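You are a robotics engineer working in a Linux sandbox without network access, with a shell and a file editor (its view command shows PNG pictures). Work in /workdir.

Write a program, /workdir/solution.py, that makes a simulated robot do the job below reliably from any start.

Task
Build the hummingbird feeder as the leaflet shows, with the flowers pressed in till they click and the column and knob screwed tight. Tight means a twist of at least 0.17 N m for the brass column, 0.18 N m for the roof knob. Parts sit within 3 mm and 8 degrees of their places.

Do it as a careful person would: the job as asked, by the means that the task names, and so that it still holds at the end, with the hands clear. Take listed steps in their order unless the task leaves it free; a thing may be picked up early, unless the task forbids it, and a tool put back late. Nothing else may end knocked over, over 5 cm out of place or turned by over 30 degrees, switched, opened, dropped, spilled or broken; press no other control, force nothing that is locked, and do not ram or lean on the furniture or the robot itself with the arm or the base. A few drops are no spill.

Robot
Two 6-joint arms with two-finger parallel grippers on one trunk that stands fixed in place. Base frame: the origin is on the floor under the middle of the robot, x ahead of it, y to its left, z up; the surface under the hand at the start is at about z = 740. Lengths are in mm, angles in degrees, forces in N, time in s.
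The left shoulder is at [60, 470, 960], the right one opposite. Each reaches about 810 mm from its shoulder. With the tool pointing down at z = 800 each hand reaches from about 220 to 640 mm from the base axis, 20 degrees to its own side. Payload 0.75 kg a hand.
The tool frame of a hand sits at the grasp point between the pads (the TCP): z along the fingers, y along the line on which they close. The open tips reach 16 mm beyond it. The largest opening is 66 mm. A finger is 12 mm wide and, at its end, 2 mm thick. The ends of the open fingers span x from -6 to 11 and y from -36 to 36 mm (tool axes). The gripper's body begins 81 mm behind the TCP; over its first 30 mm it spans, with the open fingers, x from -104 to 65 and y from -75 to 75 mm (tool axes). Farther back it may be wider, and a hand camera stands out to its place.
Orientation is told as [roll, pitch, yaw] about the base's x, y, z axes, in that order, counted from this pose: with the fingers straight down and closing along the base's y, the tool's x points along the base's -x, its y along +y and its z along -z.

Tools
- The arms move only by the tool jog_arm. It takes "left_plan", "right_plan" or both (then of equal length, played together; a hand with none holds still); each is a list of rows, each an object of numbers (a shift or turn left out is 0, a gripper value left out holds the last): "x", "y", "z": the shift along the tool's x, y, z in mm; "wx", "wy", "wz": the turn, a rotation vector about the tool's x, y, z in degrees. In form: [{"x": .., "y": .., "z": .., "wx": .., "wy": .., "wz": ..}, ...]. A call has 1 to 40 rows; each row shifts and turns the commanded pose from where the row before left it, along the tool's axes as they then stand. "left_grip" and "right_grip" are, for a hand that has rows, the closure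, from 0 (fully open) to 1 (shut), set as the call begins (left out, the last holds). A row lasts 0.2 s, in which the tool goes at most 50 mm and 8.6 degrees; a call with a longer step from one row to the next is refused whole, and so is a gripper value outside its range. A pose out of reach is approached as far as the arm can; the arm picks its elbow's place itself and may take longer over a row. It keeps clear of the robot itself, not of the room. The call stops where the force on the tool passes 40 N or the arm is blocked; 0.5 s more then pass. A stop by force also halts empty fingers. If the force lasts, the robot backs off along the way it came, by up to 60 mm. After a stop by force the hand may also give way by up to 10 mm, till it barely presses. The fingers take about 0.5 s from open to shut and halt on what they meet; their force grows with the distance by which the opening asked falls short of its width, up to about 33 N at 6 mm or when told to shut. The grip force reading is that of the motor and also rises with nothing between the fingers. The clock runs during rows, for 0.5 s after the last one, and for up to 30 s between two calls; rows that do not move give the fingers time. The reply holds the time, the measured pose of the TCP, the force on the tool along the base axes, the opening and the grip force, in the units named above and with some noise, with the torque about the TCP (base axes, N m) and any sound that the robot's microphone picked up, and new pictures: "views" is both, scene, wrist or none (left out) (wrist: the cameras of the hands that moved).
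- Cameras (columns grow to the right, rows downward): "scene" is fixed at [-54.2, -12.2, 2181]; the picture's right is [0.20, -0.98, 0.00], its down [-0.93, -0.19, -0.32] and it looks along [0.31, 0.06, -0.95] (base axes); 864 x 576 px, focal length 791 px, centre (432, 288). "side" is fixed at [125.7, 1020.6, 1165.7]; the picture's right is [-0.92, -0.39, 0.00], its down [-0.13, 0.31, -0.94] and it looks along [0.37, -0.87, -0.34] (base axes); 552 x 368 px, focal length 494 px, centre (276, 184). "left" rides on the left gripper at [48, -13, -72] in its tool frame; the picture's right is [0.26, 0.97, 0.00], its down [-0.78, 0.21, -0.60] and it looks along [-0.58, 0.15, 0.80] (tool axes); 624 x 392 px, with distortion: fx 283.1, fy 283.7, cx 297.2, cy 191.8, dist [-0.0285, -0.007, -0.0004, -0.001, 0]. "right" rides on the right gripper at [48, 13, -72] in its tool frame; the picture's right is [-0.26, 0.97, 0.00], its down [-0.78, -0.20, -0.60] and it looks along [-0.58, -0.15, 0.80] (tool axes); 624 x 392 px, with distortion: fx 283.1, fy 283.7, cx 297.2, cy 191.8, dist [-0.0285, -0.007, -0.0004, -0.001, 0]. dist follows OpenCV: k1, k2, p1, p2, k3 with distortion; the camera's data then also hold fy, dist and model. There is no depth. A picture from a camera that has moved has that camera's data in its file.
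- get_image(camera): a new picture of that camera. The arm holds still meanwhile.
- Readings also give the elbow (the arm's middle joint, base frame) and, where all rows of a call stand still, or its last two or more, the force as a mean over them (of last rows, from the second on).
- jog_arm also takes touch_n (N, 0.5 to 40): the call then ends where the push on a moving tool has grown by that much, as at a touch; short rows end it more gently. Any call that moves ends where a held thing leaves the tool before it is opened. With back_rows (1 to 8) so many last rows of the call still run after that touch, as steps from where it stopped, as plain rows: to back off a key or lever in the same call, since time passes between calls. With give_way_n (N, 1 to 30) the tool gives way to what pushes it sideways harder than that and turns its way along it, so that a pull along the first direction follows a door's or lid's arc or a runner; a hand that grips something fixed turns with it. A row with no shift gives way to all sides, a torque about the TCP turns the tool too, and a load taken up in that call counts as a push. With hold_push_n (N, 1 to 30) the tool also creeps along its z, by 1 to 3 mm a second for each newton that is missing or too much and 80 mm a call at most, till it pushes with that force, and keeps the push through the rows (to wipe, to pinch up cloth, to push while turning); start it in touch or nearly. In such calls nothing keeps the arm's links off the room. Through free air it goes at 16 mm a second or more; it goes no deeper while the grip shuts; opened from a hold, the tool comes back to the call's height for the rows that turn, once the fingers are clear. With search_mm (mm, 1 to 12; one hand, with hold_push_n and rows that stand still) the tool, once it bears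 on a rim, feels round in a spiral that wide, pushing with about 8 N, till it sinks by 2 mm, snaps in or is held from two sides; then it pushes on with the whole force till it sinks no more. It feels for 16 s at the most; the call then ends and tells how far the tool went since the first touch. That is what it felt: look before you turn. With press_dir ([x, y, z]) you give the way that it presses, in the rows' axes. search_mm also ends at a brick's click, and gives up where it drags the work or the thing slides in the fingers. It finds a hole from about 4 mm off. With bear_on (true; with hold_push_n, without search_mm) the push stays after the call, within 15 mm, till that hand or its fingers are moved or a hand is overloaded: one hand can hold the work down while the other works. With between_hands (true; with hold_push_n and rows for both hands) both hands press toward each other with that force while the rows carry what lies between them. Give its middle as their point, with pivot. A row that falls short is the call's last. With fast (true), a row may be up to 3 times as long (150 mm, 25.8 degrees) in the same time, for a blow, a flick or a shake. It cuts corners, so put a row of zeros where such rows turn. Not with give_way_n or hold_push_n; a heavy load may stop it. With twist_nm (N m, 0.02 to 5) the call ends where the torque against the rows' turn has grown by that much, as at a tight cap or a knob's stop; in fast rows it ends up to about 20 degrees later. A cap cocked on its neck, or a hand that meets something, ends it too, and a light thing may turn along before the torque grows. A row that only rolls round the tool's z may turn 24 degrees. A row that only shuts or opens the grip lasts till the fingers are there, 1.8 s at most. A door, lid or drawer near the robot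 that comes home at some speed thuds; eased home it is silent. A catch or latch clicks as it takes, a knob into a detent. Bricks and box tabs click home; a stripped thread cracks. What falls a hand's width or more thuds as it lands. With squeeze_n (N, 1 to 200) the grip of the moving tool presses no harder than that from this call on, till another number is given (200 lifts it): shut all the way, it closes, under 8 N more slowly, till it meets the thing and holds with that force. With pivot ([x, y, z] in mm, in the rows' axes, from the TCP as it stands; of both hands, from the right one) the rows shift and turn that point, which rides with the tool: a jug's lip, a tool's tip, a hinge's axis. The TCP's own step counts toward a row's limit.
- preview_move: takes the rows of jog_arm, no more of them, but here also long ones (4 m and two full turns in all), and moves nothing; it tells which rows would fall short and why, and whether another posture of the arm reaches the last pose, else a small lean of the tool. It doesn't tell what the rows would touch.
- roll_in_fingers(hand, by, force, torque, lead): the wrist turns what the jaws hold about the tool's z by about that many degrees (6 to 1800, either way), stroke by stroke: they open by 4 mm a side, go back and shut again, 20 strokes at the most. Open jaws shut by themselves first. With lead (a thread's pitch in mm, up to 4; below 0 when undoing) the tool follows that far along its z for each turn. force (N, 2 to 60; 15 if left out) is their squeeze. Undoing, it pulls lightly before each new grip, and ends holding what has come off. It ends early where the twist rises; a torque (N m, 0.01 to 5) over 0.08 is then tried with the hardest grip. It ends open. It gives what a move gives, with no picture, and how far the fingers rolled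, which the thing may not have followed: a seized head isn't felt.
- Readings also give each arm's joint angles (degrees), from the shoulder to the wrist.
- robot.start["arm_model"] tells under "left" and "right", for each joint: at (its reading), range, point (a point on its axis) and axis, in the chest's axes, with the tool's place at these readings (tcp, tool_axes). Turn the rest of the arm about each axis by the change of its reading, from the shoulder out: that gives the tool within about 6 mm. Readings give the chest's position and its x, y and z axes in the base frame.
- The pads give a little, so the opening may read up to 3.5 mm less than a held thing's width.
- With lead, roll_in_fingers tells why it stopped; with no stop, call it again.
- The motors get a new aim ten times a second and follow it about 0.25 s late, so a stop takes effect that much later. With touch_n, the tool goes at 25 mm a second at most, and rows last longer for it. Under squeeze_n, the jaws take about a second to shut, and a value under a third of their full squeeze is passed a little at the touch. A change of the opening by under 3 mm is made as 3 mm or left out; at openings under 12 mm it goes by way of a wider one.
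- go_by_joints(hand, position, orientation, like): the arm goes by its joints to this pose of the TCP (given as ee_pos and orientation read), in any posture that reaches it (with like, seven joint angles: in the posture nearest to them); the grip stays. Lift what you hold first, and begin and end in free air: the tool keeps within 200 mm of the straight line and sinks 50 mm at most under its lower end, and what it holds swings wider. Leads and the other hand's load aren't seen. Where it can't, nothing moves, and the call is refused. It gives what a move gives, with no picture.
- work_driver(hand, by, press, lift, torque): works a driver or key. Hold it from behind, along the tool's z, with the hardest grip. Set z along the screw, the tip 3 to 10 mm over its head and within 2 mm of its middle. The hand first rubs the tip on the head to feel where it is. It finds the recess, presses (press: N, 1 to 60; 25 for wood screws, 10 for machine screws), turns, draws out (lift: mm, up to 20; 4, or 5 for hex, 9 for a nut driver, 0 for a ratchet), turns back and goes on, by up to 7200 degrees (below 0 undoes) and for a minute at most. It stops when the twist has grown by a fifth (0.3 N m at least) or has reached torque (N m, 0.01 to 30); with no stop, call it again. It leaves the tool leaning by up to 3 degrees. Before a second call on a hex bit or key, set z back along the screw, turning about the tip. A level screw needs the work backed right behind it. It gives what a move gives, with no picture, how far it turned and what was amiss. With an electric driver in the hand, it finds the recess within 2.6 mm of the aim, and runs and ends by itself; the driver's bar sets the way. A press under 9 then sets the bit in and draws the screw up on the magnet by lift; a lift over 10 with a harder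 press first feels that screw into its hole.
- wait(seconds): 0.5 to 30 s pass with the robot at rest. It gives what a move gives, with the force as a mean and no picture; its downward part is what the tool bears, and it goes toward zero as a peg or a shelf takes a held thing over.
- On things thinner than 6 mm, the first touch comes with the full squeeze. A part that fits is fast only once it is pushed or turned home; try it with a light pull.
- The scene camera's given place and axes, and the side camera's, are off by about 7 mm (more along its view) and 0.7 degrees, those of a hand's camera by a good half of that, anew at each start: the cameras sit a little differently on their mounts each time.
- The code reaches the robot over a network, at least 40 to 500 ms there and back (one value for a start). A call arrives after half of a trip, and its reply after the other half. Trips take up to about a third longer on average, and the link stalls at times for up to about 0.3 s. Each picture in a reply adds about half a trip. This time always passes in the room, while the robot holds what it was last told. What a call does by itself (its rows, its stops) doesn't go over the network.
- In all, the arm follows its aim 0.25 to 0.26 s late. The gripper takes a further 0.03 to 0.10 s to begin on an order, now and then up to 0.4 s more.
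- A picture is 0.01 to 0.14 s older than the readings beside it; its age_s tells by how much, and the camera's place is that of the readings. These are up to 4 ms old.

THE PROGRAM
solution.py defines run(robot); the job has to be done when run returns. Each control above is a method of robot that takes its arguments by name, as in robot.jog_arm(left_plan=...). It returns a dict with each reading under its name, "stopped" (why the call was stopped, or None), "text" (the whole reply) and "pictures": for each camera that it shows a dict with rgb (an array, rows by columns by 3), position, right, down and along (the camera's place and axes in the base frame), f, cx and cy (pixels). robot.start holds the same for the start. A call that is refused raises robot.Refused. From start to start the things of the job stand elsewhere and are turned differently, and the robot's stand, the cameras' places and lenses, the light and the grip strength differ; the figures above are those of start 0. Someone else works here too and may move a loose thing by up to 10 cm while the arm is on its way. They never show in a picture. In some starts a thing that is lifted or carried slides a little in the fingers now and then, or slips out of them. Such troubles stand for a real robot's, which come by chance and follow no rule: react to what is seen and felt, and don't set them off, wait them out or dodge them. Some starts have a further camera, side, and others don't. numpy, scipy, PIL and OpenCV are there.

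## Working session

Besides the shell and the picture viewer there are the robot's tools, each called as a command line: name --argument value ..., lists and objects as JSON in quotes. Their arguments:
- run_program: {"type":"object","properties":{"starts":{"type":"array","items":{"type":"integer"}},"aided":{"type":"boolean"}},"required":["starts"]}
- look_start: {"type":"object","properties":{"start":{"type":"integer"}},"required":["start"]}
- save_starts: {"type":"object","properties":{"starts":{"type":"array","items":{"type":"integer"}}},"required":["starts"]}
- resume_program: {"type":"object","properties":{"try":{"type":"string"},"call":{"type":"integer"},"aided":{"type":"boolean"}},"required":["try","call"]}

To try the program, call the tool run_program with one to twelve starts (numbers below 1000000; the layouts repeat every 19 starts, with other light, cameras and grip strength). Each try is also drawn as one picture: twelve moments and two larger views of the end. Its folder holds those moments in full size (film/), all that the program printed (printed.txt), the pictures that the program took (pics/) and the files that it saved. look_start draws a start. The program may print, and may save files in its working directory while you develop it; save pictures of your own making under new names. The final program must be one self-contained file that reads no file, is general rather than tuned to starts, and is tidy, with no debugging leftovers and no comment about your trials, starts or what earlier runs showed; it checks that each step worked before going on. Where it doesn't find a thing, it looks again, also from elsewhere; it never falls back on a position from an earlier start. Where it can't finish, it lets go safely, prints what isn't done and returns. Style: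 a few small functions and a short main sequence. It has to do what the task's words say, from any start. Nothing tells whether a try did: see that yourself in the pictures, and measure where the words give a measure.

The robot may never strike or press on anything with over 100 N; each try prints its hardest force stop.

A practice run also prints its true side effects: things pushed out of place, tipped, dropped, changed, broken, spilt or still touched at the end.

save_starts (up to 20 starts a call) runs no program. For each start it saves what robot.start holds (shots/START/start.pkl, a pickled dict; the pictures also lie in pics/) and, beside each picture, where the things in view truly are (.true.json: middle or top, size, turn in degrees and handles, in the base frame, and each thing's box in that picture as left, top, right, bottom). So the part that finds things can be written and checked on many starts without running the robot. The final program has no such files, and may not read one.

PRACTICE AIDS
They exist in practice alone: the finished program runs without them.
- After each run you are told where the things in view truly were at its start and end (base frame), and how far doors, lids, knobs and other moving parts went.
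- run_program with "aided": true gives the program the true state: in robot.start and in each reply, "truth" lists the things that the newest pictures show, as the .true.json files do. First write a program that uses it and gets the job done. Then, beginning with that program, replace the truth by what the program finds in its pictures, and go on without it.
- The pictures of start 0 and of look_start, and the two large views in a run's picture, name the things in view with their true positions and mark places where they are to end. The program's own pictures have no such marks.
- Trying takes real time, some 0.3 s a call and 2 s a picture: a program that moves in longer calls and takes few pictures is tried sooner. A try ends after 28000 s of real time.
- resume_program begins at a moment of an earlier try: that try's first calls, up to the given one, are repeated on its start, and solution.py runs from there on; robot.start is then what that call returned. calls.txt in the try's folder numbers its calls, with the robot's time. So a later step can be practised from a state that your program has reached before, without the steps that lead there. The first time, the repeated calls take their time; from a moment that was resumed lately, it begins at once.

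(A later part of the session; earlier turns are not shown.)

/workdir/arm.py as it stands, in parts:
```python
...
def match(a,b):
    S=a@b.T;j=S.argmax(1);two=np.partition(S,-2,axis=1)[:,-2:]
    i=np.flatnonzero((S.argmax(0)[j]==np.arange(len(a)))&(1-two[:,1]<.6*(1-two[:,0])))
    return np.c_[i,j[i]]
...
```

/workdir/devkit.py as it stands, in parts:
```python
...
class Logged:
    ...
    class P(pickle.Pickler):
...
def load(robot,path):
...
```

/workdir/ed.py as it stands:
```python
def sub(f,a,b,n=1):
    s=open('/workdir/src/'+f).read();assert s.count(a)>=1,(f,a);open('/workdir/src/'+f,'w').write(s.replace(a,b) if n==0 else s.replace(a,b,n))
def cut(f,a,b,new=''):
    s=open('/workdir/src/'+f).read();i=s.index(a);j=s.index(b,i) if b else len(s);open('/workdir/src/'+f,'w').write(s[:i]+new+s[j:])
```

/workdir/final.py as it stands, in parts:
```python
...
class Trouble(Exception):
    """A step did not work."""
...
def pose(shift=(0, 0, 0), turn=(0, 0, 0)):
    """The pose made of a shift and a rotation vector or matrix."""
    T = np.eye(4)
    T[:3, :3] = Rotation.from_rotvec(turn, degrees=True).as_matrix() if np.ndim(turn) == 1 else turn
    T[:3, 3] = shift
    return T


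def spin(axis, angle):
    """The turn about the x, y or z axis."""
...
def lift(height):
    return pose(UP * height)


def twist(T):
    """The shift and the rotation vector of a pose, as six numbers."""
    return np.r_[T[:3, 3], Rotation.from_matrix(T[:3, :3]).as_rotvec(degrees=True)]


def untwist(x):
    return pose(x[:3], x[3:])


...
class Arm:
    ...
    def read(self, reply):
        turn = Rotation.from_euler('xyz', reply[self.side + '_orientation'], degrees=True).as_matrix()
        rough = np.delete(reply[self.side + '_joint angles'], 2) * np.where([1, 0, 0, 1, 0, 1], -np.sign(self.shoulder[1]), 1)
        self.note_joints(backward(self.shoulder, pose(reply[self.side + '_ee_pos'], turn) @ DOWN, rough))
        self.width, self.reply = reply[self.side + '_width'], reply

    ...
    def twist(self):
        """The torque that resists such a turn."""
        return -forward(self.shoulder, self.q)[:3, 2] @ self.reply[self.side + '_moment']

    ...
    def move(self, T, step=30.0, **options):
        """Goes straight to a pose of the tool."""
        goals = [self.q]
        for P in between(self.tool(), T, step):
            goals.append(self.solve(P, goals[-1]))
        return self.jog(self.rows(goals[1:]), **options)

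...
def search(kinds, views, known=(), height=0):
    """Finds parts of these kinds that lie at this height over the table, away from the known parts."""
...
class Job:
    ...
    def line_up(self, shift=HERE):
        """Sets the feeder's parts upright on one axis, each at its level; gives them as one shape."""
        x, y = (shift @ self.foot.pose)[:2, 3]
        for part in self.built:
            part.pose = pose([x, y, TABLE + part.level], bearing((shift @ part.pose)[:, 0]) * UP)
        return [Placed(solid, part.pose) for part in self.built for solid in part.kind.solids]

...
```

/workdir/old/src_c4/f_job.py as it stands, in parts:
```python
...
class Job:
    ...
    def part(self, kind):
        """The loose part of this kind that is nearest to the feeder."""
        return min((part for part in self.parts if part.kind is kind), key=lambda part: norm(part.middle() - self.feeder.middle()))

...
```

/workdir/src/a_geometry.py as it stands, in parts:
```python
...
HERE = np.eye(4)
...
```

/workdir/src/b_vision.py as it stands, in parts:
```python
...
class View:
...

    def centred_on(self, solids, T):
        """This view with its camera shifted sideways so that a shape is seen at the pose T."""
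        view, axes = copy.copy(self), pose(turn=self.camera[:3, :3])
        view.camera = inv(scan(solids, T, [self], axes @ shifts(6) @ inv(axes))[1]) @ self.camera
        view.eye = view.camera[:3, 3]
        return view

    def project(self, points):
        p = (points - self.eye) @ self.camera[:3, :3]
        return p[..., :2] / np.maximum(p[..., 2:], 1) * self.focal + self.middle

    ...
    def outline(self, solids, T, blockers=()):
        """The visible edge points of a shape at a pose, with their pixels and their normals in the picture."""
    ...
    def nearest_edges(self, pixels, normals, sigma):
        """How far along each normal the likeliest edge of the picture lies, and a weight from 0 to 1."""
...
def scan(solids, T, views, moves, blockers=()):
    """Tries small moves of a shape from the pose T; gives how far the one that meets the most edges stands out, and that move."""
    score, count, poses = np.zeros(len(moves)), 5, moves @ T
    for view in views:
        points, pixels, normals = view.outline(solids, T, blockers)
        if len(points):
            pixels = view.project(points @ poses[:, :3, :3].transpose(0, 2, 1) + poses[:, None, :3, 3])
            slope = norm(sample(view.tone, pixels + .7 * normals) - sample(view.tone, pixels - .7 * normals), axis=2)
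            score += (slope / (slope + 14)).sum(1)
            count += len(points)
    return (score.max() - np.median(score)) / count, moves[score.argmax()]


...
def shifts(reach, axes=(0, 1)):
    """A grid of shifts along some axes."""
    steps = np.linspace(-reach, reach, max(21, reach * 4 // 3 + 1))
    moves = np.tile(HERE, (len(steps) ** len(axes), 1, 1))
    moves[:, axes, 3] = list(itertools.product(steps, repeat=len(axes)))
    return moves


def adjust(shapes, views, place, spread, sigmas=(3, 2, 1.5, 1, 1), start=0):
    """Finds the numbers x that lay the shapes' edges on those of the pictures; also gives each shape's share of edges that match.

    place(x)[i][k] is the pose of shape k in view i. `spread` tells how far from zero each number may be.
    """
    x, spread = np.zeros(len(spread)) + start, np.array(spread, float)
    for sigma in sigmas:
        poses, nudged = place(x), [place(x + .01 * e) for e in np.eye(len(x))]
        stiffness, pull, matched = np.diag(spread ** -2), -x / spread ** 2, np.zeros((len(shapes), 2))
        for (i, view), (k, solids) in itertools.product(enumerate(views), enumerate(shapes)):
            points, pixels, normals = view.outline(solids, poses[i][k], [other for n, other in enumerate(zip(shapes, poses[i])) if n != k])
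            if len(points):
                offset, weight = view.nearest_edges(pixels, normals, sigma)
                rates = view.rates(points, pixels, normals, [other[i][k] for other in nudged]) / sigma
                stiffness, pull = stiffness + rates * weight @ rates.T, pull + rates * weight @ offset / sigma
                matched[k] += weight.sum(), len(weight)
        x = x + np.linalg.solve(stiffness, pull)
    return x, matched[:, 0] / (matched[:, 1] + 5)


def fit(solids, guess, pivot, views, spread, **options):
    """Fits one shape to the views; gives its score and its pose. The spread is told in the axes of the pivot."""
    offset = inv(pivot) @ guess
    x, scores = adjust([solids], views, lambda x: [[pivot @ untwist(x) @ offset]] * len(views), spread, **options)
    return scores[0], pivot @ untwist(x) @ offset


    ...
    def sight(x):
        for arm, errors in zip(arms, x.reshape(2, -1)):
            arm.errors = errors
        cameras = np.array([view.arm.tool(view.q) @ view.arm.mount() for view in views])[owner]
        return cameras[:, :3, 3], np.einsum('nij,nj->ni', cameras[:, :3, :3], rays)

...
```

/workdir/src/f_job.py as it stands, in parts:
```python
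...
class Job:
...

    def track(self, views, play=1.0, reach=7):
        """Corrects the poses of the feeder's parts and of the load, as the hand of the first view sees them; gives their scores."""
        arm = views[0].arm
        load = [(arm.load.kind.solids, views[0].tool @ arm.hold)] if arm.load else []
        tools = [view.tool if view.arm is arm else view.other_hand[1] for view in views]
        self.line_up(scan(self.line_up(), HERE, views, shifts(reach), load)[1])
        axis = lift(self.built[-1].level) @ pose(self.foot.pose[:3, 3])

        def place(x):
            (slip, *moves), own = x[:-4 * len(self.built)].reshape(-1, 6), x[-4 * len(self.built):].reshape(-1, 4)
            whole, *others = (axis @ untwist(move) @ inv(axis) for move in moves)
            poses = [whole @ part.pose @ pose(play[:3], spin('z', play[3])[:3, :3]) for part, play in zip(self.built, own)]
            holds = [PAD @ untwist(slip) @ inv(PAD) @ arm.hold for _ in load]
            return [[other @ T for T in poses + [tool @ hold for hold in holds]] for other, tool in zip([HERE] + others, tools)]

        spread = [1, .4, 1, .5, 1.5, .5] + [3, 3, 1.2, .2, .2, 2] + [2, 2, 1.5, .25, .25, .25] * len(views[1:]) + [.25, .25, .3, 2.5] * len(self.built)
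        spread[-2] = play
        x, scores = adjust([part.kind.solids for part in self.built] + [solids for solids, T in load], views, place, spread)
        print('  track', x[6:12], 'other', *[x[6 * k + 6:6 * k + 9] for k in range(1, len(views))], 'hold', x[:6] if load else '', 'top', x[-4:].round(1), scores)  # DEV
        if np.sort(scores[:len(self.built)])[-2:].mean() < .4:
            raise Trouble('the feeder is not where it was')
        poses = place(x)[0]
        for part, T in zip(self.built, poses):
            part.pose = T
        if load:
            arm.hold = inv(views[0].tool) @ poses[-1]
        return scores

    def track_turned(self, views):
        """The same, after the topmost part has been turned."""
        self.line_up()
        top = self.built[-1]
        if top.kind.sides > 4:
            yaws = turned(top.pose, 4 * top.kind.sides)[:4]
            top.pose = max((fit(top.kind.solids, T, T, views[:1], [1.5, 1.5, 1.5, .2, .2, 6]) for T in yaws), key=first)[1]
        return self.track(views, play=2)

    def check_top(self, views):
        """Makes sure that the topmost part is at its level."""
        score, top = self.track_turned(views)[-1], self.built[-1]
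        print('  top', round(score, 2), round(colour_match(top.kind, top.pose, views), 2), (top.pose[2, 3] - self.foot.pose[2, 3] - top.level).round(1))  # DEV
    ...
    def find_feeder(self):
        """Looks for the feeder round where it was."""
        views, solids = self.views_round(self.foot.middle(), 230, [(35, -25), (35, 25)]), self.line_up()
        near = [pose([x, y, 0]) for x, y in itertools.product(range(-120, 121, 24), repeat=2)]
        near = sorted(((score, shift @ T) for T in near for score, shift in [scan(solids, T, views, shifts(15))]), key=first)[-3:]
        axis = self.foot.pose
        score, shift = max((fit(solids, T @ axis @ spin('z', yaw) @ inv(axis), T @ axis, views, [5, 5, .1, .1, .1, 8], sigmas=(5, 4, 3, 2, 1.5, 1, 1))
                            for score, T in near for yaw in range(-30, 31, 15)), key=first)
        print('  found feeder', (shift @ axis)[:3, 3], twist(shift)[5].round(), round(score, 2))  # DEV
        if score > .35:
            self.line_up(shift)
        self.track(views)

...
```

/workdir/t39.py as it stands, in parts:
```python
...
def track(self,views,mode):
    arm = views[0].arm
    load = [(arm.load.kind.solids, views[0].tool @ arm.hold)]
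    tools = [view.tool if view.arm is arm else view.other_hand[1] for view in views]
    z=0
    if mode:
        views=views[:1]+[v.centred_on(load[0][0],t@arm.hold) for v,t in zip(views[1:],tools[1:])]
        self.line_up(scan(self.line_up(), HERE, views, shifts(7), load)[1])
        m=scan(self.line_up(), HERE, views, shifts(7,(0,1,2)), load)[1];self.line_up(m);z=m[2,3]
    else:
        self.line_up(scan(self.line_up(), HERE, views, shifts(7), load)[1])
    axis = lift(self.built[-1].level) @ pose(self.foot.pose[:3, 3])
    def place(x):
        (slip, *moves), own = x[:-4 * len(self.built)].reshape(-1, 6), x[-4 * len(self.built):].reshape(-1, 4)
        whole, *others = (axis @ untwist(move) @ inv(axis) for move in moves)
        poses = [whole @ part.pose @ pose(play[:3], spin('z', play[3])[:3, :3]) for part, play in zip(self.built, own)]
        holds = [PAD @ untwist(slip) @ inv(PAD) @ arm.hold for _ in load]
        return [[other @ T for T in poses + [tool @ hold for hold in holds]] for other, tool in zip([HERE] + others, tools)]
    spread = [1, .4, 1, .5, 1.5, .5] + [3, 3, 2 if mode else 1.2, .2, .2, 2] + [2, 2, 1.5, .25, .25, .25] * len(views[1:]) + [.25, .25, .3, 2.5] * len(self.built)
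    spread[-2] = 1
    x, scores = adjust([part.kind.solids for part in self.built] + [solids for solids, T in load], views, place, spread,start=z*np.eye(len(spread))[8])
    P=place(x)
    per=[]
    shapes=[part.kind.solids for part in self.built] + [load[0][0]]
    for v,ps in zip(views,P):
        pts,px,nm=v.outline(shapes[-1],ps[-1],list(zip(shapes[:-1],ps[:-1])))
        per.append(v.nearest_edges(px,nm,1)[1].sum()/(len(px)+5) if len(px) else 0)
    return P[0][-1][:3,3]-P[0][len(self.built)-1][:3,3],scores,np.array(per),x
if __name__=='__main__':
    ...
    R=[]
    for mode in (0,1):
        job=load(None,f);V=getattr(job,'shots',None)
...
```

```bash
cd /workdir; export OMP_NUM_THREADS=1 OPENBLAS_NUM_THREADS=1; (python t39.py runs/045_start*/state_[0-9]*.pkl > /tmp/a.txt 2>&1 &  python t39.py runs/044_start*/state_[0-9]*.pkl > /tmp/b.txt 2>&1; wait); cat /tmp/a.txt /tmp/b.txt > /tmp/c.txt; wc -l /tmp/c.txt; python - <<'E'
import re,numpy as np
R=[]
for l in open('/tmp/c.txt'):
    g=re.findall(r'\[([^\]]*)\]',l)
    if len(g)<3: print(l);continue
    d,a,b=(np.array(x.split(),float) for x in g);s=re.search(r'sum (\S+) (\S+)',l)
    R.append((float(s[2])-float(s[1]),np.linalg.norm(d),min(b[1:]),min(a[1:]),l.strip()))
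print('gain',np.percentile([r[0] for r in R],[0,5,25,50,75,95]),'diff',np.percentile([r[1] for r in R],[25,50,75,90]))
print('min load new',np.percentile([r[2] for r in R],[0,5,25,50]),'old',np.percentile([r[3] for r in R],[0,5,25,50]))
for r in sorted(R)[:14]: print(r[-1])
print()
for r in sorted(R,key=lambda r:r[2])[:14]: print(r[-1])
E
```

```text
238 /tmp/c.txt
gain [-0.63   -0.1715 -0.01    0.01    0.09    0.3045] diff [0.17320508 0.50990195 1.45340647 3.00315957]
min load new [0.   0.45 0.54 0.61] old [0.     0.3185 0.48   0.56  ]
044_start15/state_11.pkl column r diff [-0.2 -0.4 -0.2] load [0.6  0.65 0.  ] [0.6  0.66 0.  ] sum 3.31 2.68 z -0.6
045_start20/state_8.pkl flower r diff [-0.5  2.2  0.6] load [0.71 0.6  0.37] [0.71 0.53 0.59] sum 3.08 2.67 z -1.2
045_start23/state_8.pkl flower l diff [0.8 0.5 0.8] load [0.69 0.71 0.63] [0.69 0.68 0.58] sum 2.8 2.42 z -1.8
045_start31/state_5.pkl basin l diff [-1.6 -2.1  0. ] load [0.73 0.48 0.51] [0.73 0.49 0.47] sum 2.13 1.76 z -1.3
045_start36/state_6.pkl basin l diff [-0.8  0.8  1. ] load [0.66 0.69 0.63] [0.67 0.64 0.58] sum 2.27 1.94 z -1.9
044_start10/state_11.pkl column r diff [-6.6 -5.5 -7. ] load [0.77 0.58 0.  ] [0.8  0.81 0.  ] sum 3.26 2.94 z 6.3
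044_start18/state_7.pkl flower r diff [ 0.1 -0.   0.1] load [0.7  0.67 0.49] [0.7  0.63 0.55] sum 2.88 2.62 z 0.1
045_start22/state_9.pkl flower r diff [ 0.1 -0.4  0.1] load [0.6  0.61 0.4 ] [0.61 0.66 0.59] sum 3.11 2.85 z -0.3
044_start8/state_7.pkl flower r diff [-0.2  1.6  0.6] load [0.74 0.61 0.26] [0.74 0.62 0.53] sum 3.26 3.0 z -1.8
045_start35/state_12.pkl column r diff [ 1.1 -5.7 -4.2] load [0.49 0.54 0.  ] [0.48 0.54 0.  ] sum 2.86 2.6 z 2.8
044_start6/state_5.pkl basin l diff [0.3 0.2 0.8] load [0.79 0.6  0.55] [0.79 0.63 0.54] sum 2.2 1.95 z -2.5
045_start36/state_4.pkl perch ring l diff [-0.9  3.6 -1.4] load [0.65 0.64 0.72] [0.66 0.7  0.74] sum 2.86 2.68 z -0.6
045_start22/state_10.pkl flower r diff [ 0.  -0.  -0.1] load [0.66 0.6  0.57] [0.67 0.64 0.56] sum 3.21 3.04 z 0.3
044_start9/state_4.pkl perch ring l diff [0.3 0.3 0.3] load [0.68 0.65 0.72] [0.68 0.67 0.74] sum 2.61 2.44 z -2.1

045_start35/state_12.pkl column r diff [ 1.1 -5.7 -4.2] load [0.49 0.54 0.  ] [0.48 0.54 0.  ] sum 2.86 2.6 z 2.8
044_start10/state_11.pkl column r diff [-6.6 -5.5 -7. ] load [0.77 0.58 0.  ] [0.8  0.81 0.  ] sum 3.26 2.94 z 6.3
044_start15/state_11.pkl column r diff [-0.2 -0.4 -0.2] load [0.6  0.65 0.  ] [0.6  0.66 0.  ] sum 3.31 2.68 z -0.6
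045_start36/state_5.pkl perch ring l diff [-0.6  8.9 -2.9] load [0.23 0.17 0.28] [0.24 0.24 0.32] sum 0.68 0.84 z 2.8
044_start15/state_7.pkl flower r diff [ 0.6 -0.3  0.4] load [0.62 0.39 0.65] [0.62 0.3  0.61] sum 2.92 2.89 z -0.6
044_start13/state_7.pkl flower l diff [0.1 5.9 0. ] load [0.75 0.53 0.27] [0.74 0.61 0.35] sum 2.3 2.79 z 0.3
045_start36/state_11.pkl flower r diff [ 0.2 -0.   0.3] load [0.75 0.52 0.63] [0.78 0.4  0.65] sum 2.73 2.9 z -1.6
044_start13/state_8.pkl flower l diff [-0.1  0.6 -0.1] load [0.72 0.5  0.36] [0.72 0.52 0.41] sum 2.1 2.35 z -0.1
044_start13/state_5.pkl basin l diff [ 0.8 -0.3  0.9] load [0.77 0.34 0.47] [0.77 0.43 0.52] sum 1.99 2.14 z -1.1
045_start32/state_9.pkl flower l diff [3.7 0.3 0.2] load [0.78 0.61 0.53] [0.78 0.71 0.44] sum 2.47 3.05 z -0.4
045_start21/state_6.pkl basin l diff [-0.1 -2.7 -1.6] load [0.72 0.36 0.4 ] [0.7  0.45 0.5 ] sum 1.73 1.83 z -0.8
044_start15/state_10.pkl flower r diff [-0.  0. -0.] load [0.67 0.45 0.68] [0.68 0.45 0.68] sum 3.57 3.58 z -0.2
044_start18/state_10.pkl flower r diff [ 0.3  0.  -0.3] load [0.67 0.54 0.42] [0.68 0.54 0.45] sum 3.3 3.3 z -0.1
044_start19/state_11.pkl column r diff [ 0.   0.  -0.2] load [0.67 0.69 0.41] [0.67 0.69 0.45] sum 2.82 2.77 z -1.4
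```

```bash
cd /workdir; export OMP_NUM_THREADS=1 OPENBLAS_NUM_THREADS=1; python - <<'E'
from ed import *
sub('b_vision.py','''    score, count, poses = np.zeros(len(moves)), 5, moves @ T
''','''    score, count, poses = -1e-6 * norm(moves - HERE, axis=(1, 2)), 5, moves @ T
''')
s=open('t39.py').read()
s=s.replace("    return P[0][-1][:3,3]-P[0][len(self.built)-1][:3,3],scores,np.array(per),x","""    tot=np.zeros(2)
    for v,ps in zip(views,P):
      for k in range(len(shapes)):
        pts,px,nm=v.outline(shapes[k],ps[k],[o for n,o in enumerate(zip(shapes,ps)) if n!=k])
        if len(px): tot+=v.nearest_edges(px,nm,1)[1].sum(),len(px)
    return P[0][-1][:3,3]-P[0][len(self.built)-1][:3,3],tot[:1]/tot[1],np.array(per),x""")
open('t39.py','w').write(s)
E
cat > t39b.py <<'E'
import re,numpy as np
R=[]
for l in open('/tmp/c.txt'):
    g=re.findall(r'\[([^\]]*)\]',l)
    if len(g)<3: print(l);continue
    d,a,b=(np.array(x.split(),float) for x in g);s=re.search(r'sum (\S+) (\S+)',l)
    R.append((float(s[2])-float(s[1]),np.linalg.norm(d),float(s[2]),float(s[1]),l.strip()))
print('gain',np.percentile([r[0] for r in R],[0,5,25,50,75,95]),'diff',np.percentile([r[1] for r in R],[25,50,75,90]))
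print('new',np.percentile([r[2] for r in R],[0,5,25,50]),'old',np.percentile([r[3] for r in R],[0,5,25,50]))
for r in sorted(R)[:12]: print(r[-1])
print()
for r in sorted(R,key=lambda r:r[2])[:12]: print(r[-1])
E
(python t39.py runs/045_start*/state_[0-9]*.pkl > /tmp/a.txt 2>&1 &  python t39.py runs/044_start*/state_[0-9]*.pkl > /tmp/b.txt 2>&1; wait); cat /tmp/a.txt /tmp/b.txt > /tmp/c.txt; python t39b.py
```

```text
gain [-0.12   -0.0315  0.      0.      0.03    0.1015] diff [0.14936729 0.50990195 1.41155189 2.8241828 ]
new [0.27 0.62 0.7  0.74] old [0.23 0.56 0.68 0.72]
045_start23/state_8.pkl flower l diff [0.8 0.5 0.8] load [0.69 0.71 0.63] [0.69 0.68 0.58] sum 0.7 0.58 z -1.8
045_start36/state_6.pkl basin l diff [-0.8  0.8  1. ] load [0.66 0.69 0.63] [0.67 0.64 0.58] sum 0.8 0.69 z -1.9
045_start20/state_8.pkl flower r diff [-0.5  2.2  0.6] load [0.71 0.6  0.37] [0.71 0.53 0.59] sum 0.73 0.62 z -1.2
045_start31/state_5.pkl basin l diff [-1.6 -2.1  0. ] load [0.73 0.48 0.51] [0.73 0.49 0.47] sum 0.74 0.63 z -1.3
044_start6/state_5.pkl basin l diff [0.3 0.2 0.8] load [0.79 0.6  0.55] [0.79 0.63 0.54] sum 0.77 0.69 z -2.5
044_start18/state_7.pkl flower r diff [ 0.1 -0.   0.1] load [0.7  0.67 0.49] [0.7  0.63 0.55] sum 0.73 0.65 z 0.1
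044_start8/state_7.pkl flower r diff [-0.2  1.6  0.6] load [0.74 0.61 0.26] [0.74 0.62 0.53] sum 0.69 0.62 z -1.8
044_start6/state_10.pkl flower r diff [-1.2  0.2 -1.9] load [0.72 0.49 0.55] [0.73 0.47 0.57] sum 0.71 0.64 z -0.0
045_start22/state_9.pkl flower r diff [ 0.1 -0.4  0.1] load [0.6  0.61 0.4 ] [0.61 0.66 0.59] sum 0.67 0.61 z -0.3
044_start8/state_11.pkl column r diff [-0.3 -0.4 -0.2] load [0.45 0.5  0.54] [0.43 0.48 0.55] sum 0.68 0.63 z -1.4
044_start8/state_9.pkl flower r diff [ 0.  -0.5  0.8] load [0.79 0.66 0.43] [0.78 0.69 0.6 ] sum 0.71 0.66 z -0.9
044_start33/state_3.pkl spacer r diff [-0.4 -3.2 -1.6] load [0.75 0.58 0.6 ] [0.76 0.59 0.57] sum 0.76 0.72 z 0.7

045_start36/state_5.pkl perch ring l diff [-0.6  8.9 -2.9] load [0.23 0.17 0.28] [0.24 0.24 0.32] sum 0.23 0.27 z 2.8
044_start13/state_2.pkl ant moat l diff [-0.9  1.9 -1. ] load [0.21 0.53 0.38] [0.2  0.5  0.65] sum 0.45 0.48 z -1.4
045_start21/state_5.pkl perch ring l diff [-0.5  3.2 -4.7] load [0.7  0.51 0.55] [0.7  0.64 0.71] sum 0.51 0.58 z 5.9
045_start23/state_8.pkl flower l diff [0.8 0.5 0.8] load [0.69 0.71 0.63] [0.69 0.68 0.58] sum 0.7 0.58 z -1.8
045_start35/state_5.pkl perch ring l diff [ 11.  -14.9   3.6] load [0.7  0.6  0.62] [0.69 0.58 0.65] sum 0.55 0.58 z -3.4
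044_start13/state_5.pkl basin l diff [ 0.8 -0.3  0.9] load [0.77 0.34 0.47] [0.77 0.43 0.52] sum 0.56 0.58 z -1.1
045_start26/state_5.pkl perch ring l diff [3.1 0.9 2.5] load [0.76 0.6  0.62] [0.76 0.61 0.65] sum 0.56 0.59 z -1.4
045_start22/state_9.pkl flower r diff [ 0.1 -0.4  0.1] load [0.6  0.61 0.4 ] [0.61 0.66 0.59] sum 0.67 0.61 z -0.3
044_start13/state_8.pkl flower l diff [-0.1  0.6 -0.1] load [0.72 0.5  0.36] [0.72 0.52 0.41] sum 0.5 0.61 z -0.1
045_start20/state_8.pkl flower r diff [-0.5  2.2  0.6] load [0.71 0.6  0.37] [0.71 0.53 0.59] sum 0.73 0.62 z -1.2
044_start13/state_4.pkl perch ring l diff [ 0.9 -0.3  3.9] load [0.69 0.51 0.41] [0.7  0.55 0.64] sum 0.55 0.62 z -1.7
044_start13/state_7.pkl flower l diff [0.1 5.9 0. ] load [0.75 0.53 0.27] [0.74 0.61 0.35] sum 0.5 0.62 z 0.3
```

```bash
cd /workdir; export OMP_NUM_THREADS=1 OPENBLAS_NUM_THREADS=1; python - <<'E'
from ed import *
sub('b_vision.py','''    """Tries small moves of a shape from the pose T; gives how far the one that meets the most edges stands out, and that move."""
    score, count, poses = -1e-6 * norm(moves - HERE, axis=(1, 2)), 5, moves @ T
    for view in views:
        points, pixels, normals = view.outline(solids, T, blockers)
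        if len(points):
''','''    """Tries small moves of a shape from the pose T, or from one pose for each view.

    Gives how far the move that meets the most edges stands out, and that move.
    """
    score, count = -1e-6 * norm(moves - HERE, axis=(1, 2)), 5
    for view, start in zip(views, np.broadcast_to(T, (len(views), 4, 4))):
        points, poses, normals = view.outline(solids, start, blockers)[0], moves @ start, view.outline(solids, start, blockers)[2]
        if len(points):
''')
sub('b_vision.py','''        points, poses, normals = view.outline(solids, start, blockers)[0], moves @ start, view.outline(solids, start, blockers)[2]
''','''        (points, _, normals), poses = view.outline(solids, start, blockers), moves @ start
''')
s=open('t39.py').read()
s=s.replace("    if mode:\n","    if mode==1:\n").replace("2 if mode else 1.2","2 if mode else 1.2")
s=s.replace("    P=place(x)\n","""    if mode==2:
        d=scan(load[0][0],[p[-1] for p in place(x)[1:]],views[1:],shifts(6,(0,1,2)))[1][:3,3]
        x, scores = adjust([part.kind.solids for part in self.built] + [solids for solids, T in load], views, place, spread,start=x+np.r_[np.zeros(6),-d,0,0,0,np.tile([*d,0,0,0],len(views)-1),np.zeros(4*len(self.built))])
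    P=place(x)
""").replace("for mode in (0,1)","for mode in (0,2)")
open('t39.py','w').write(s)
E
cp /tmp/c.txt /tmp/c1.txt
(python t39.py runs/045_start*/state_[0-9]*.pkl > /tmp/a.txt 2>&1 &  python t39.py runs/044_start*/state_[0-9]*.pkl > /tmp/b.txt 2>&1; wait); cat /tmp/a.txt /tmp/b.txt > /tmp/c.txt; python t39b.py; grep start21 /tmp/c.txt; python - <<'E'
import re
g=lambda f:{l.split()[0]:(float(re.search(r'sum (\S+) (\S+)',l)[2]),l.strip()) for l in open(f)}
a,b=g('/tmp/c1.txt'),g('/tmp/c.txt')
print()
for k in sorted(a,key=lambda k:b[k][0]-a[k][0])[:8]: print(a[k][1]);print(b[k][1])
E
```

```text
gain [-0.04  0.    0.    0.    0.03  0.09] diff [0.1        0.33166248 1.35168729 2.69101935]
new [0.26   0.6185 0.71   0.74  ] old [0.23 0.56 0.68 0.72]
044_start33/state_3.pkl spacer r diff [-0.2 -2.5 -1.2] load [0.75 0.58 0.6 ] [0.75 0.57 0.55] sum 0.76 0.72 z 0.3
045_start36/state_3.pkl spacer l diff [ 0.   1.  -0.3] load [0.76 0.57 0.67] [0.76 0.55 0.66] sum 0.77 0.75 z 0.2
044_start18/state_3.pkl spacer l diff [ 0. -0. -0.] load [0.78 0.69 0.64] [0.78 0.69 0.64] sum 0.76 0.75 z 0.5
044_start11/state_14.pkl knob r diff [ 0. -0.  0.] load [0.64 0.64 0.71] [0.64 0.64 0.71] sum 0.79 0.78 z 1.3
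044_start15/state_13.pkl roof r diff [ 0. -0. -0.] load [0.74 0.77 0.73] [0.74 0.76 0.73] sum 0.79 0.78 z 0.3
045_start36/state_12.pkl column r diff [-0.   0.1  0. ] load [0.65 0.69 0.61] [0.64 0.69 0.6 ] sum 0.71 0.7 z -0.3
044_start33/state_8.pkl flower l diff [-0.   0.2  0.1] load [0.75 0.6  0.68] [0.74 0.63 0.67] sum 0.73 0.72 z -1.5
045_start20/state_7.pkl cover r diff [-0.  -0.3 -0.1] load [0.72 0.79 0.68] [0.71 0.78 0.67] sum 0.75 0.74 z 0.0
044_start9/state_10.pkl flower r diff [ 0.3 -0.1  0.3] load [0.72 0.54 0.64] [0.72 0.57 0.62] sum 0.75 0.74 z -1.6
044_start12/state_9.pkl flower r diff [ 0.2 -0.6 -0.3] load [0.57 0.49 0.49] [0.55 0.5  0.52] sum 0.73 0.72 z 0.2
045_start35/state_12.pkl column r diff [-0.  0.  0.] load [0.49 0.54 0.  ] [0.48 0.55 0.  ] sum 0.64 0.64 z -1.1
045_start35/state_8.pkl flower r diff [ 0. -0.  0.] load [0.68 0.57 0.52] [0.69 0.58 0.51] sum 0.68 0.68 z -0.5

045_start36/state_5.pkl perch ring l diff [ 3.  -5.5  2.5] load [0.23 0.17 0.28] [0.26 0.2  0.31] sum 0.23 0.26 z -2.3
045_start21/state_9.pkl flower l diff [ 0.5  3.8 -1.8] load [0.67 0.37 0.37] [0.67 0.44 0.63] sum 0.49 0.51 z 1.7
044_start13/state_8.pkl flower l diff [-0.3  0.   0.2] load [0.72 0.5  0.36] [0.73 0.46 0.38] sum 0.5 0.52 z -0.3
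044_start13/state_7.pkl flower l diff [1.1 0.4 0.5] load [0.75 0.53 0.27] [0.74 0.59 0.42] sum 0.5 0.53 z 0.0
045_start21/state_10.pkl flower l diff [ 0.9  0.1 -3.5] load [0.72 0.22 0.41] [0.71 0.53 0.6 ] sum 0.53 0.56 z 1.3
045_start35/state_5.pkl perch ring l diff [-0.1  0.4 -0.4] load [0.7  0.6  0.62] [0.7  0.6  0.65] sum 0.55 0.56 z 0.7
045_start21/state_12.pkl column l diff [-2.2  3.  -3. ] load [0.49 0.33 0.29] [0.53 0.53 0.58] sum 0.52 0.57 z 2.4
045_start26/state_5.pkl perch ring l diff [ 0.3  0.4 -0.6] load [0.76 0.6  0.62] [0.76 0.6  0.66] sum 0.56 0.57 z 1.0
045_start21/state_5.pkl perch ring l diff [-1.7  0.6 -2.4] load [0.7  0.51 0.55] [0.7  0.66 0.69] sum 0.51 0.58 z 3.8
044_start13/state_5.pkl basin l diff [ 0.3 -0.5  0.8] load [0.77 0.34 0.47] [0.76 0.45 0.51] sum 0.56 0.58 z -1.9
045_start32/state_9.pkl flower l diff [ 1.4 -0.   0.4] load [0.78 0.61 0.53] [0.78 0.72 0.46] sum 0.56 0.59 z -1.2
044_start13/state_4.pkl perch ring l diff [ 0.9 -0.6  4.2] load [0.69 0.51 0.41] [0.7  0.55 0.63] sum 0.55 0.61 z -2.1
045_start21/state_10.pkl flower l diff [ 0.9  0.1 -3.5] load [0.72 0.22 0.41] [0.71 0.53 0.6 ] sum 0.53 0.56 z 1.3
045_start21/state_11.pkl flower r diff [ 3.1 -4.2  3.7] load [0.59 0.24 0.23] [0.57 0.38 0.48] sum 0.59 0.65 z -3.2
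045_start21/state_12.pkl column l diff [-2.2  3.  -3. ] load [0.49 0.33 0.29] [0.53 0.53 0.58] sum 0.52 0.57 z 2.4
045_start21/state_2.pkl ant moat l diff [ 0.3 -0.  -2.2] load [0.82 0.36 0.33] [0.82 0.75 0.75] sum 0.59 0.76 z 2.3
045_start21/state_3.pkl spacer l diff [ 0.2 -0.  -0.4] load [0.73 0.52 0.41] [0.73 0.61 0.44] sum 0.7 0.73 z 0.2
045_start21/state_4.pkl perch ring l diff [-1.7 -0.1 -0.7] load [0.71 0.5  0.53] [0.7  0.63 0.71] sum 0.63 0.71 z -0.4
045_start21/state_5.pkl perch ring l diff [-1.7  0.6 -2.4] load [0.7  0.51 0.55] [0.7  0.66 0.69] sum 0.51 0.58 z 3.8
045_start21/state_6.pkl basin l diff [-0.3  0.5 -2. ] load [0.72 0.36 0.4 ] [0.7  0.54 0.53] sum 0.64 0.65 z 0.1
045_start21/state_7.pkl cover r diff [ 1.6 -1.4  3.2] load [0.72 0.2  0.47] [0.73 0.62 0.53] sum 0.58 0.66 z -3.3
045_start21/state_8.pkl flower l diff [-0.1 -1.1 -1.4] load [0.72 0.46 0.46] [0.72 0.57 0.68] sum 0.66 0.76 z -0.7
045_start21/state_9.pkl flower l diff [ 0.5  3.8 -1.8] load [0.67 0.37 0.37] [0.67 0.44 0.63] sum 0.49 0.51 z 1.7

045_start21/state_9.pkl flower l diff [-0.  -0.1 -0.5] load [0.67 0.37 0.37] [0.65 0.67 0.67] sum 0.49 0.71 z -0.2
045_start21/state_9.pkl flower l diff [ 0.5  3.8 -1.8] load [0.67 0.37 0.37] [0.67 0.44 0.63] sum 0.49 0.51 z 1.7
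045_start32/state_9.pkl flower l diff [3.7 0.3 0.2] load [0.78 0.61 0.53] [0.78 0.71 0.44] sum 0.56 0.76 z -0.4
045_start32/state_9.pkl flower l diff [ 1.4 -0.   0.4] load [0.78 0.61 0.53] [0.78 0.72 0.46] sum 0.56 0.59 z -1.2
045_start21/state_10.pkl flower l diff [ 1.  -0.  -1.3] load [0.72 0.22 0.41] [0.72 0.69 0.6 ] sum 0.53 0.73 z 0.8
045_start21/state_10.pkl flower l diff [ 0.9  0.1 -3.5] load [0.72 0.22 0.41] [0.71 0.53 0.6 ] sum 0.53 0.56 z 1.3
045_start21/state_12.pkl column l diff [-1.  -1.5 -1.9] load [0.49 0.33 0.29] [0.54 0.62 0.67] sum 0.52 0.68 z 0.1
045_start21/state_12.pkl column l diff [-2.2  3.  -3. ] load [0.49 0.33 0.29] [0.53 0.53 0.58] sum 0.52 0.57 z 2.4
044_start13/state_7.pkl flower l diff [0.1 5.9 0. ] load [0.75 0.53 0.27] [0.74 0.61 0.35] sum 0.5 0.62 z 0.3
044_start13/state_7.pkl flower l diff [1.1 0.4 0.5] load [0.75 0.53 0.27] [0.74 0.59 0.42] sum 0.5 0.53 z 0.0
044_start13/state_8.pkl flower l diff [-0.1  0.6 -0.1] load [0.72 0.5  0.36] [0.72 0.52 0.41] sum 0.5 0.61 z -0.1
044_start13/state_8.pkl flower l diff [-0.3  0.   0.2] load [0.72 0.5  0.36] [0.73 0.46 0.38] sum 0.5 0.52 z -0.3
045_start21/state_2.pkl ant moat l diff [0.4 0.4 0.2] load [0.82 0.36 0.33] [0.82 0.72 0.76] sum 0.59 0.78 z 0.4
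045_start21/state_2.pkl ant moat l diff [ 0.3 -0.  -2.2] load [0.82 0.36 0.33] [0.82 0.75 0.75] sum 0.59 0.76 z 2.3
045_start21/state_3.pkl spacer l diff [ 0.1  0.1 -0.6] load [0.73 0.52 0.41] [0.73 0.68 0.54] sum 0.7 0.75 z 0.3
045_start21/state_3.pkl spacer l diff [ 0.2 -0.  -0.4] load [0.73 0.52 0.41] [0.73 0.61 0.44] sum 0.7 0.73 z 0.2
```

```bash
cd /workdir; export OMP_NUM_THREADS=1 OPENBLAS_NUM_THREADS=1; python - <<'E'
s=open('t39.py').read()
s=s.replace("start=z*np.eye(len(spread))[8])","start=z*np.eye(len(spread))[8]+st)")
s=s.replace("    spread[-2] = 1\n","""    spread[-2] = 1
    st=np.zeros(len(spread))
    if mode==3:
        for k,v in enumerate(views[1:]):
            axes=pose(turn=v.camera[:3,:3])
            st[12+6*k:15+6*k]=scan(self.line_up(),HERE,[v],axes@shifts(6)@inv(axes),load)[1][:3,3]
""").replace("if mode==2:","if mode>=2:").replace("for mode in (0,2)","for mode in (0,3)")
open('t39.py','w').write(s)
E
cp /tmp/c.txt /tmp/c2.txt
(python t39.py runs/045_start*/state_[0-9]*.pkl > /tmp/a.txt 2>&1 &  python t39.py runs/044_start*/state_[0-9]*.pkl > /tmp/b.txt 2>&1; wait); cat /tmp/a.txt /tmp/b.txt > /tmp/c.txt; python t39b.py | cut -c1-150; python - <<'E'
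import re
g=lambda f:{l.split()[0]:(float(re.search(r'sum (\S+) (\S+)',l)[2]),l.strip()) for l in open(f)}
a,b=g('/tmp/c1.txt'),g('/tmp/c.txt')
print()
for k in sorted(a,key=lambda k:b[k][0]-a[k][0])[:6]: print(a[k][1]);print(b[k][1])
E
```

```text
gain [-0.12 -0.01  0.    0.    0.03  0.11] diff [0.1        0.37416574 1.43088868 2.79939258]
new [0.26 0.65 0.71 0.74] old [0.23 0.56 0.68 0.72]
044_start18/state_2.pkl ant moat l diff [ 0.1 -0.1 -4.8] load [0.83 0.7  0.73] [0.83 0.71 0.23] sum 0.78 0.66 z 3.7
044_start33/state_3.pkl spacer r diff [-0.1 -2.5 -1.2] load [0.75 0.58 0.6 ] [0.75 0.6  0.55] sum 0.76 0.73 z 0.4
044_start12/state_9.pkl flower r diff [ 0.  -0.7 -0.3] load [0.57 0.49 0.49] [0.55 0.52 0.52] sum 0.73 0.71 z 0.6
044_start18/state_3.pkl spacer l diff [ 0. -0. -0.] load [0.78 0.69 0.64] [0.78 0.69 0.64] sum 0.76 0.75 z 0.5
044_start11/state_14.pkl knob r diff [ 0. -0. -0.] load [0.64 0.64 0.71] [0.64 0.64 0.71] sum 0.79 0.78 z 1.3
045_start26/state_3.pkl spacer r diff [-0.   0.   0.1] load [0.79 0.71 0.72] [0.79 0.71 0.73] sum 0.81 0.8 z -0.6
044_start11/state_5.pkl basin l diff [ 0.  -0.1  0.1] load [0.78 0.59 0.58] [0.78 0.58 0.57] sum 0.73 0.72 z -1.8
044_start15/state_4.pkl perch ring l diff [ 0.1 -0.1  0.1] load [0.73 0.59 0.67] [0.73 0.59 0.67] sum 0.67 0.66 z -0.9
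044_start33/state_8.pkl flower l diff [-0.   0.2  0.1] load [0.75 0.6  0.68] [0.74 0.63 0.67] sum 0.73 0.72 z -1.5
044_start8/state_10.pkl flower r diff [ 0.2 -0.4  0. ] load [0.57 0.59 0.52] [0.56 0.59 0.53] sum 0.71 0.7 z -1.5
044_start15/state_7.pkl flower r diff [ 0.9 -0.2  0.2] load [0.62 0.39 0.65] [0.62 0.38 0.62] sum 0.71 0.7 z -0.6
045_start36/state_3.pkl spacer l diff [-0.   0.9 -0.3] load [0.76 0.57 0.67] [0.76 0.55 0.66] sum 0.77 0.76 z 0.3

045_start36/state_5.pkl perch ring l diff [3.5 6.  2.4] load [0.23 0.17 0.28] [0.23 0.24 0.3 ] sum 0.23 0.26 z -2.0
045_start35/state_5.pkl perch ring l diff [ 5.5  3.1 -3.7] load [0.7  0.6  0.62] [0.69 0.56 0.65] sum 0.55 0.55 z 3.5
045_start21/state_5.pkl perch ring l diff [ 5.1  1.1 -0.6] load [0.7  0.51 0.55] [0.71 0.49 0.7 ] sum 0.51 0.56 z 1.6
045_start26/state_5.pkl perch ring l diff [ 3.2 -2.4 -1.5] load [0.76 0.6  0.62] [0.76 0.51 0.7 ] sum 0.56 0.56 z 1.5
044_start13/state_5.pkl basin l diff [ 0.3 -0.5  0.7] load [0.77 0.34 0.47] [0.76 0.44 0.52] sum 0.56 0.58 z -0.7
045_start32/state_5.pkl perch ring l diff [-3.9  2.1  5.9] load [0.72 0.57 0.57] [0.73 0.48 0.78] sum 0.54 0.59 z -6.8
044_start13/state_8.pkl flower l diff [-0.3  0.5  0. ] load [0.72 0.5  0.36] [0.73 0.51 0.37] sum 0.5 0.61 z 0.5
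044_start13/state_2.pkl ant moat l diff [-0.9  1.  -1.1] load [0.21 0.53 0.38] [0.74 0.55 0.63] sum 0.45 0.63 z -0.1
044_start13/state_4.pkl perch ring l diff [1.2 0.4 4. ] load [0.69 0.51 0.41] [0.69 0.56 0.65] sum 0.55 0.63 z -1.4
045_start35/state_12.pkl column r diff [-0.  0.  0.] load [0.49 0.54 0.  ] [0.48 0.55 0.  ] sum 0.64 0.64 z -1.1
044_start13/state_7.pkl flower l diff [0.3 5.8 0.1] load [0.75 0.53 0.27] [0.74 0.63 0.38] sum 0.5 0.64 z 0.3
045_start21/state_11.pkl flower r diff [ 3.2 -4.   3.6] load [0.59 0.24 0.23] [0.58 0.39 0.48] sum 0.59 0.65 z -3.1

044_start18/state_2.pkl ant moat l diff [0. 0. 0.] load [0.83 0.7  0.73] [0.83 0.7  0.73] sum 0.78 0.78 z -0.2
044_start18/state_2.pkl ant moat l diff [ 0.1 -0.1 -4.8] load [0.83 0.7  0.73] [0.83 0.71 0.23] sum 0.78 0.66 z 3.7
045_start32/state_5.pkl perch ring l diff [-1.7  3.4  5.1] load [0.72 0.57 0.57] [0.72 0.72 0.77] sum 0.54 0.64 z -5.2
045_start32/state_5.pkl perch ring l diff [-3.9  2.1  5.9] load [0.72 0.57 0.57] [0.73 0.48 0.78] sum 0.54 0.59 z -6.8
045_start20/state_10.pkl flower l diff [0.4 1.6 1.4] load [0.71 0.44 0.49] [0.71 0.64 0.61] sum 0.66 0.71 z -0.4
045_start20/state_10.pkl flower l diff [-0.1  0.2  1.4] load [0.71 0.44 0.49] [0.7  0.62 0.61] sum 0.66 0.68 z 0.1
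045_start26/state_5.pkl perch ring l diff [3.1 0.9 2.5] load [0.76 0.6  0.62] [0.76 0.61 0.65] sum 0.56 0.59 z -1.4
045_start26/state_5.pkl perch ring l diff [ 3.2 -2.4 -1.5] load [0.76 0.6  0.62] [0.76 0.51 0.7 ] sum 0.56 0.56 z 1.5
045_start35/state_5.pkl perch ring l diff [ 11.  -14.9   3.6] load [0.7  0.6  0.62] [0.69 0.58 0.65] sum 0.55 0.58 z -3.4
045_start35/state_5.pkl perch ring l diff [ 5.5  3.1 -3.7] load [0.7  0.6  0.62] [0.69 0.56 0.65] sum 0.55 0.55 z 3.5
044_start10/state_9.pkl flower r diff [ 1.8 -1.   1.8] load [0.69 0.34 0.4 ] [0.69 0.67 0.61] sum 0.66 0.74 z -1.5
044_start10/state_9.pkl flower r diff [ 1.9 -1.   1.6] load [0.69 0.34 0.4 ] [0.7  0.59 0.58] sum 0.66 0.72 z -0.9
```

```bash
cd /workdir; export OMP_NUM_THREADS=1 OPENBLAS_NUM_THREADS=1; python - <<'E'
from ed import *
cut('b_vision.py','    def centred_on(','    def project(')
sub('b_vision.py','''    """Finds the numbers x that lay the shapes' edges on those of the pictures; also gives each shape's share of edges that match.

''','''    """Finds the numbers x that lay the shapes' edges on those of the pictures; gives the share of edges that match, the same for each shape, and x.

''')
sub('b_vision.py','''    return x, matched[:, 0] / (matched[:, 1] + 5)
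''','''    return matched[:, 0].sum() / (matched[:, 1].sum() + 5), matched[:, 0] / (matched[:, 1] + 5), x
''')
sub('b_vision.py','''    x, scores = adjust([solids], views, lambda x: [[pivot @ untwist(x) @ offset]] * len(views), spread, **options)
    return scores[0], pivot''','''    score, _, x = adjust([solids], views, lambda x: [[pivot @ untwist(x) @ offset]] * len(views), spread, **options)
    return score, pivot''')
sub('b_vision.py','''def adjust(shapes,''','''def sideways(view, reach):
    """A grid of shifts across a camera's line of sight."""
    axes = pose(turn=view.camera[:3, :3])
    return axes @ shifts(reach) @ inv(axes)


def adjust(shapes,''')
cut('f_job.py','    def track(self, views','    def track_turned(','''    def track(self, views, play=1.0, reach=7):
        """Corrects the poses of the feeder's parts and of the load, as the hand of the first view sees them; gives their scores.

        The unknowns are the load's slip, the feeder's move, the error of each further view, and each part's play on the post.
        """
        arm, count = views[0].arm, len(self.built)
        load = [(arm.load.kind.solids, views[0].tool @ arm.hold)] if arm.load else []
        tools = [view.tool if view.arm is arm else view.other_hand[1] for view in views]
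        feeder = self.line_up(scan(self.line_up(), HERE, views, shifts(reach), load)[1])
        axis = lift(self.built[-1].level) @ pose(self.foot.pose[:3, 3])

        def place(x):
            (slip, *moves), own = x[:-4 * count].reshape(-1, 6), x[-4 * count:].reshape(-1, 4)
            whole, *errors = (axis @ untwist(move) @ inv(axis) for move in moves)
            poses = [whole @ part.pose @ pose(play[:3], spin('z', play[3])[:3, :3]) for part, play in zip(self.built, own)]
            holds = [PAD @ untwist(slip) @ inv(PAD) @ arm.hold for _ in load]
            return [[error @ T for T in poses + [tool @ hold for hold in holds]] for error, tool in zip([HERE] + errors, tools)]

        def solve(x, *moves):
            start = x + np.concatenate([np.zeros(6), *map(twist, moves), np.zeros(4 * count)])
            return adjust([part.kind.solids for part in self.built] + [solids for solids, T in load], views, place, spread, start=start)

        spread = ([1, .4, 1, .5, 1.5, .5] + [3, 3, 1.5, .2, .2, 1.5] + [2, 2, 1.5, .25, .25, .25] * len(views[1:])
                  + [.25, .25, .3, 6] + [.25, .25, .3, 2.5] * (count - 1))
        spread[-2] = play
        fits = [solve(0, *[HERE] * len(views))]
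        if views[1:]:
            fits.append(solve(0, HERE, *(scan(feeder, HERE, [view], sideways(view, 6), load)[1] for view in views[1:])))
        if views[1:] and load:
            x = max(fits, key=first)[2]
            off = scan(load[0][0], [poses[-1] for poses in place(x)[1:]], views[1:], shifts(6, (0, 1, 2)))[1]
            fits.append(solve(x, inv(off), *[off] * len(views[1:])))
        _, scores, x = max(fits, key=first)
        print('  track', np.round([f[0] for f in fits], 2), x[6:12], 'other', *[x[6 * k + 6:6 * k + 9] for k in range(1, len(views))], 'hold', x[:6] if load else '', 'top', x[-4:].round(1), scores)  # DEV
        if scores[:count].max() < .44:
            raise Trouble('the feeder is not where it was')
        x[3 - 4 * count] = 0  # the post's edges tell little about the foot's turn
        poses = place(x)[0]
        for part, T in zip(self.built, poses):
            part.pose = T
        if load:
            arm.hold = inv(views[0].tool) @ poses[-1]
        return scores

''')
sub('f_job.py','''        if score > .35:
''','''        if score > .35 and np.abs(twist(inv(axis) @ shift @ axis)).max() > 6:
''')
E
grep -n "adjust(" src/*.py; grep -n "entries\|depth" src/g_steps.py src/h_build.py
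```

```text
src/b_vision.py:124:def adjust(shapes, views, place, spread, sigmas=(3, 2, 1.5, 1, 1), start=0):
src/b_vision.py:147:    score, _, x = adjust([solids], views, lambda x: [[pivot @ untwist(x) @ offset]] * len(views), spread, **options)
src/f_job.py:136:            return adjust([part.kind.solids for part in self.built] + [solids for solids, T in load], views, place, spread, start=start)
src/g_steps.py:83:def peck(arm, T, depth):
src/g_steps.py:90:    while heights[-1] > -depth and (len(heights) < 4 or heights[-2] - heights[-1] > .7) and arm.force()[2] < 14:
src/g_steps.py:96:    if heights[-1] > -depth:
src/g_steps.py:101:def feel_in(arm, T, depth):
src/g_steps.py:106:        height = peck(arm, pose(.5 * k ** .5 * spin('z', 137.5 * k)[:3, 0] + rise * UP) @ T, depth)
src/g_steps.py:108:        if height <= -depth or rise > 8:
src/g_steps.py:110:    return height <= -depth
src/g_steps.py:178:def insert(job, part, base, seats, entries, depth):
src/g_steps.py:187:    arm, goal = fetch(job, part, [lift(8) @ base.pose @ seat for seat in seats], entries[-1] + 28)
src/g_steps.py:189:    job.slot = [inv(job.foot.pose) @ base.pose @ lift(height) @ seat for height in [*range(0, entries[-1] - 4, 5), entries[-1]]]
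src/g_steps.py:190:    job.travel(arm, lift(entries[-1] + 36) @ base.pose @ seat @ inv(arm.hold))
src/g_steps.py:192:        views = [check_hold(arm)] + job.watch(arm.other, (base.pose @ seat)[:3, 3] + (entries[-1] + 10) * UP)
src/g_steps.py:197:        arm.settle(lift(entries[-1] + 28) @ T, 1.2, 4)
src/g_steps.py:198:        if all(feel_in(arm, lift(entry) @ T, depth) for entry in entries):
src/g_steps.py:200:        arm.move(lift(entries[-1] + 36) @ T, step=5)
src/h_build.py:33:def put_on(job, kind, level, entries=(STUD, POST)):
src/h_build.py:36:    arm, seat = insert(job, part, job.foot, turned(lift(level), 4 * (kind.sides == 4)), [round(entry - level) for entry in entries], 3)
```

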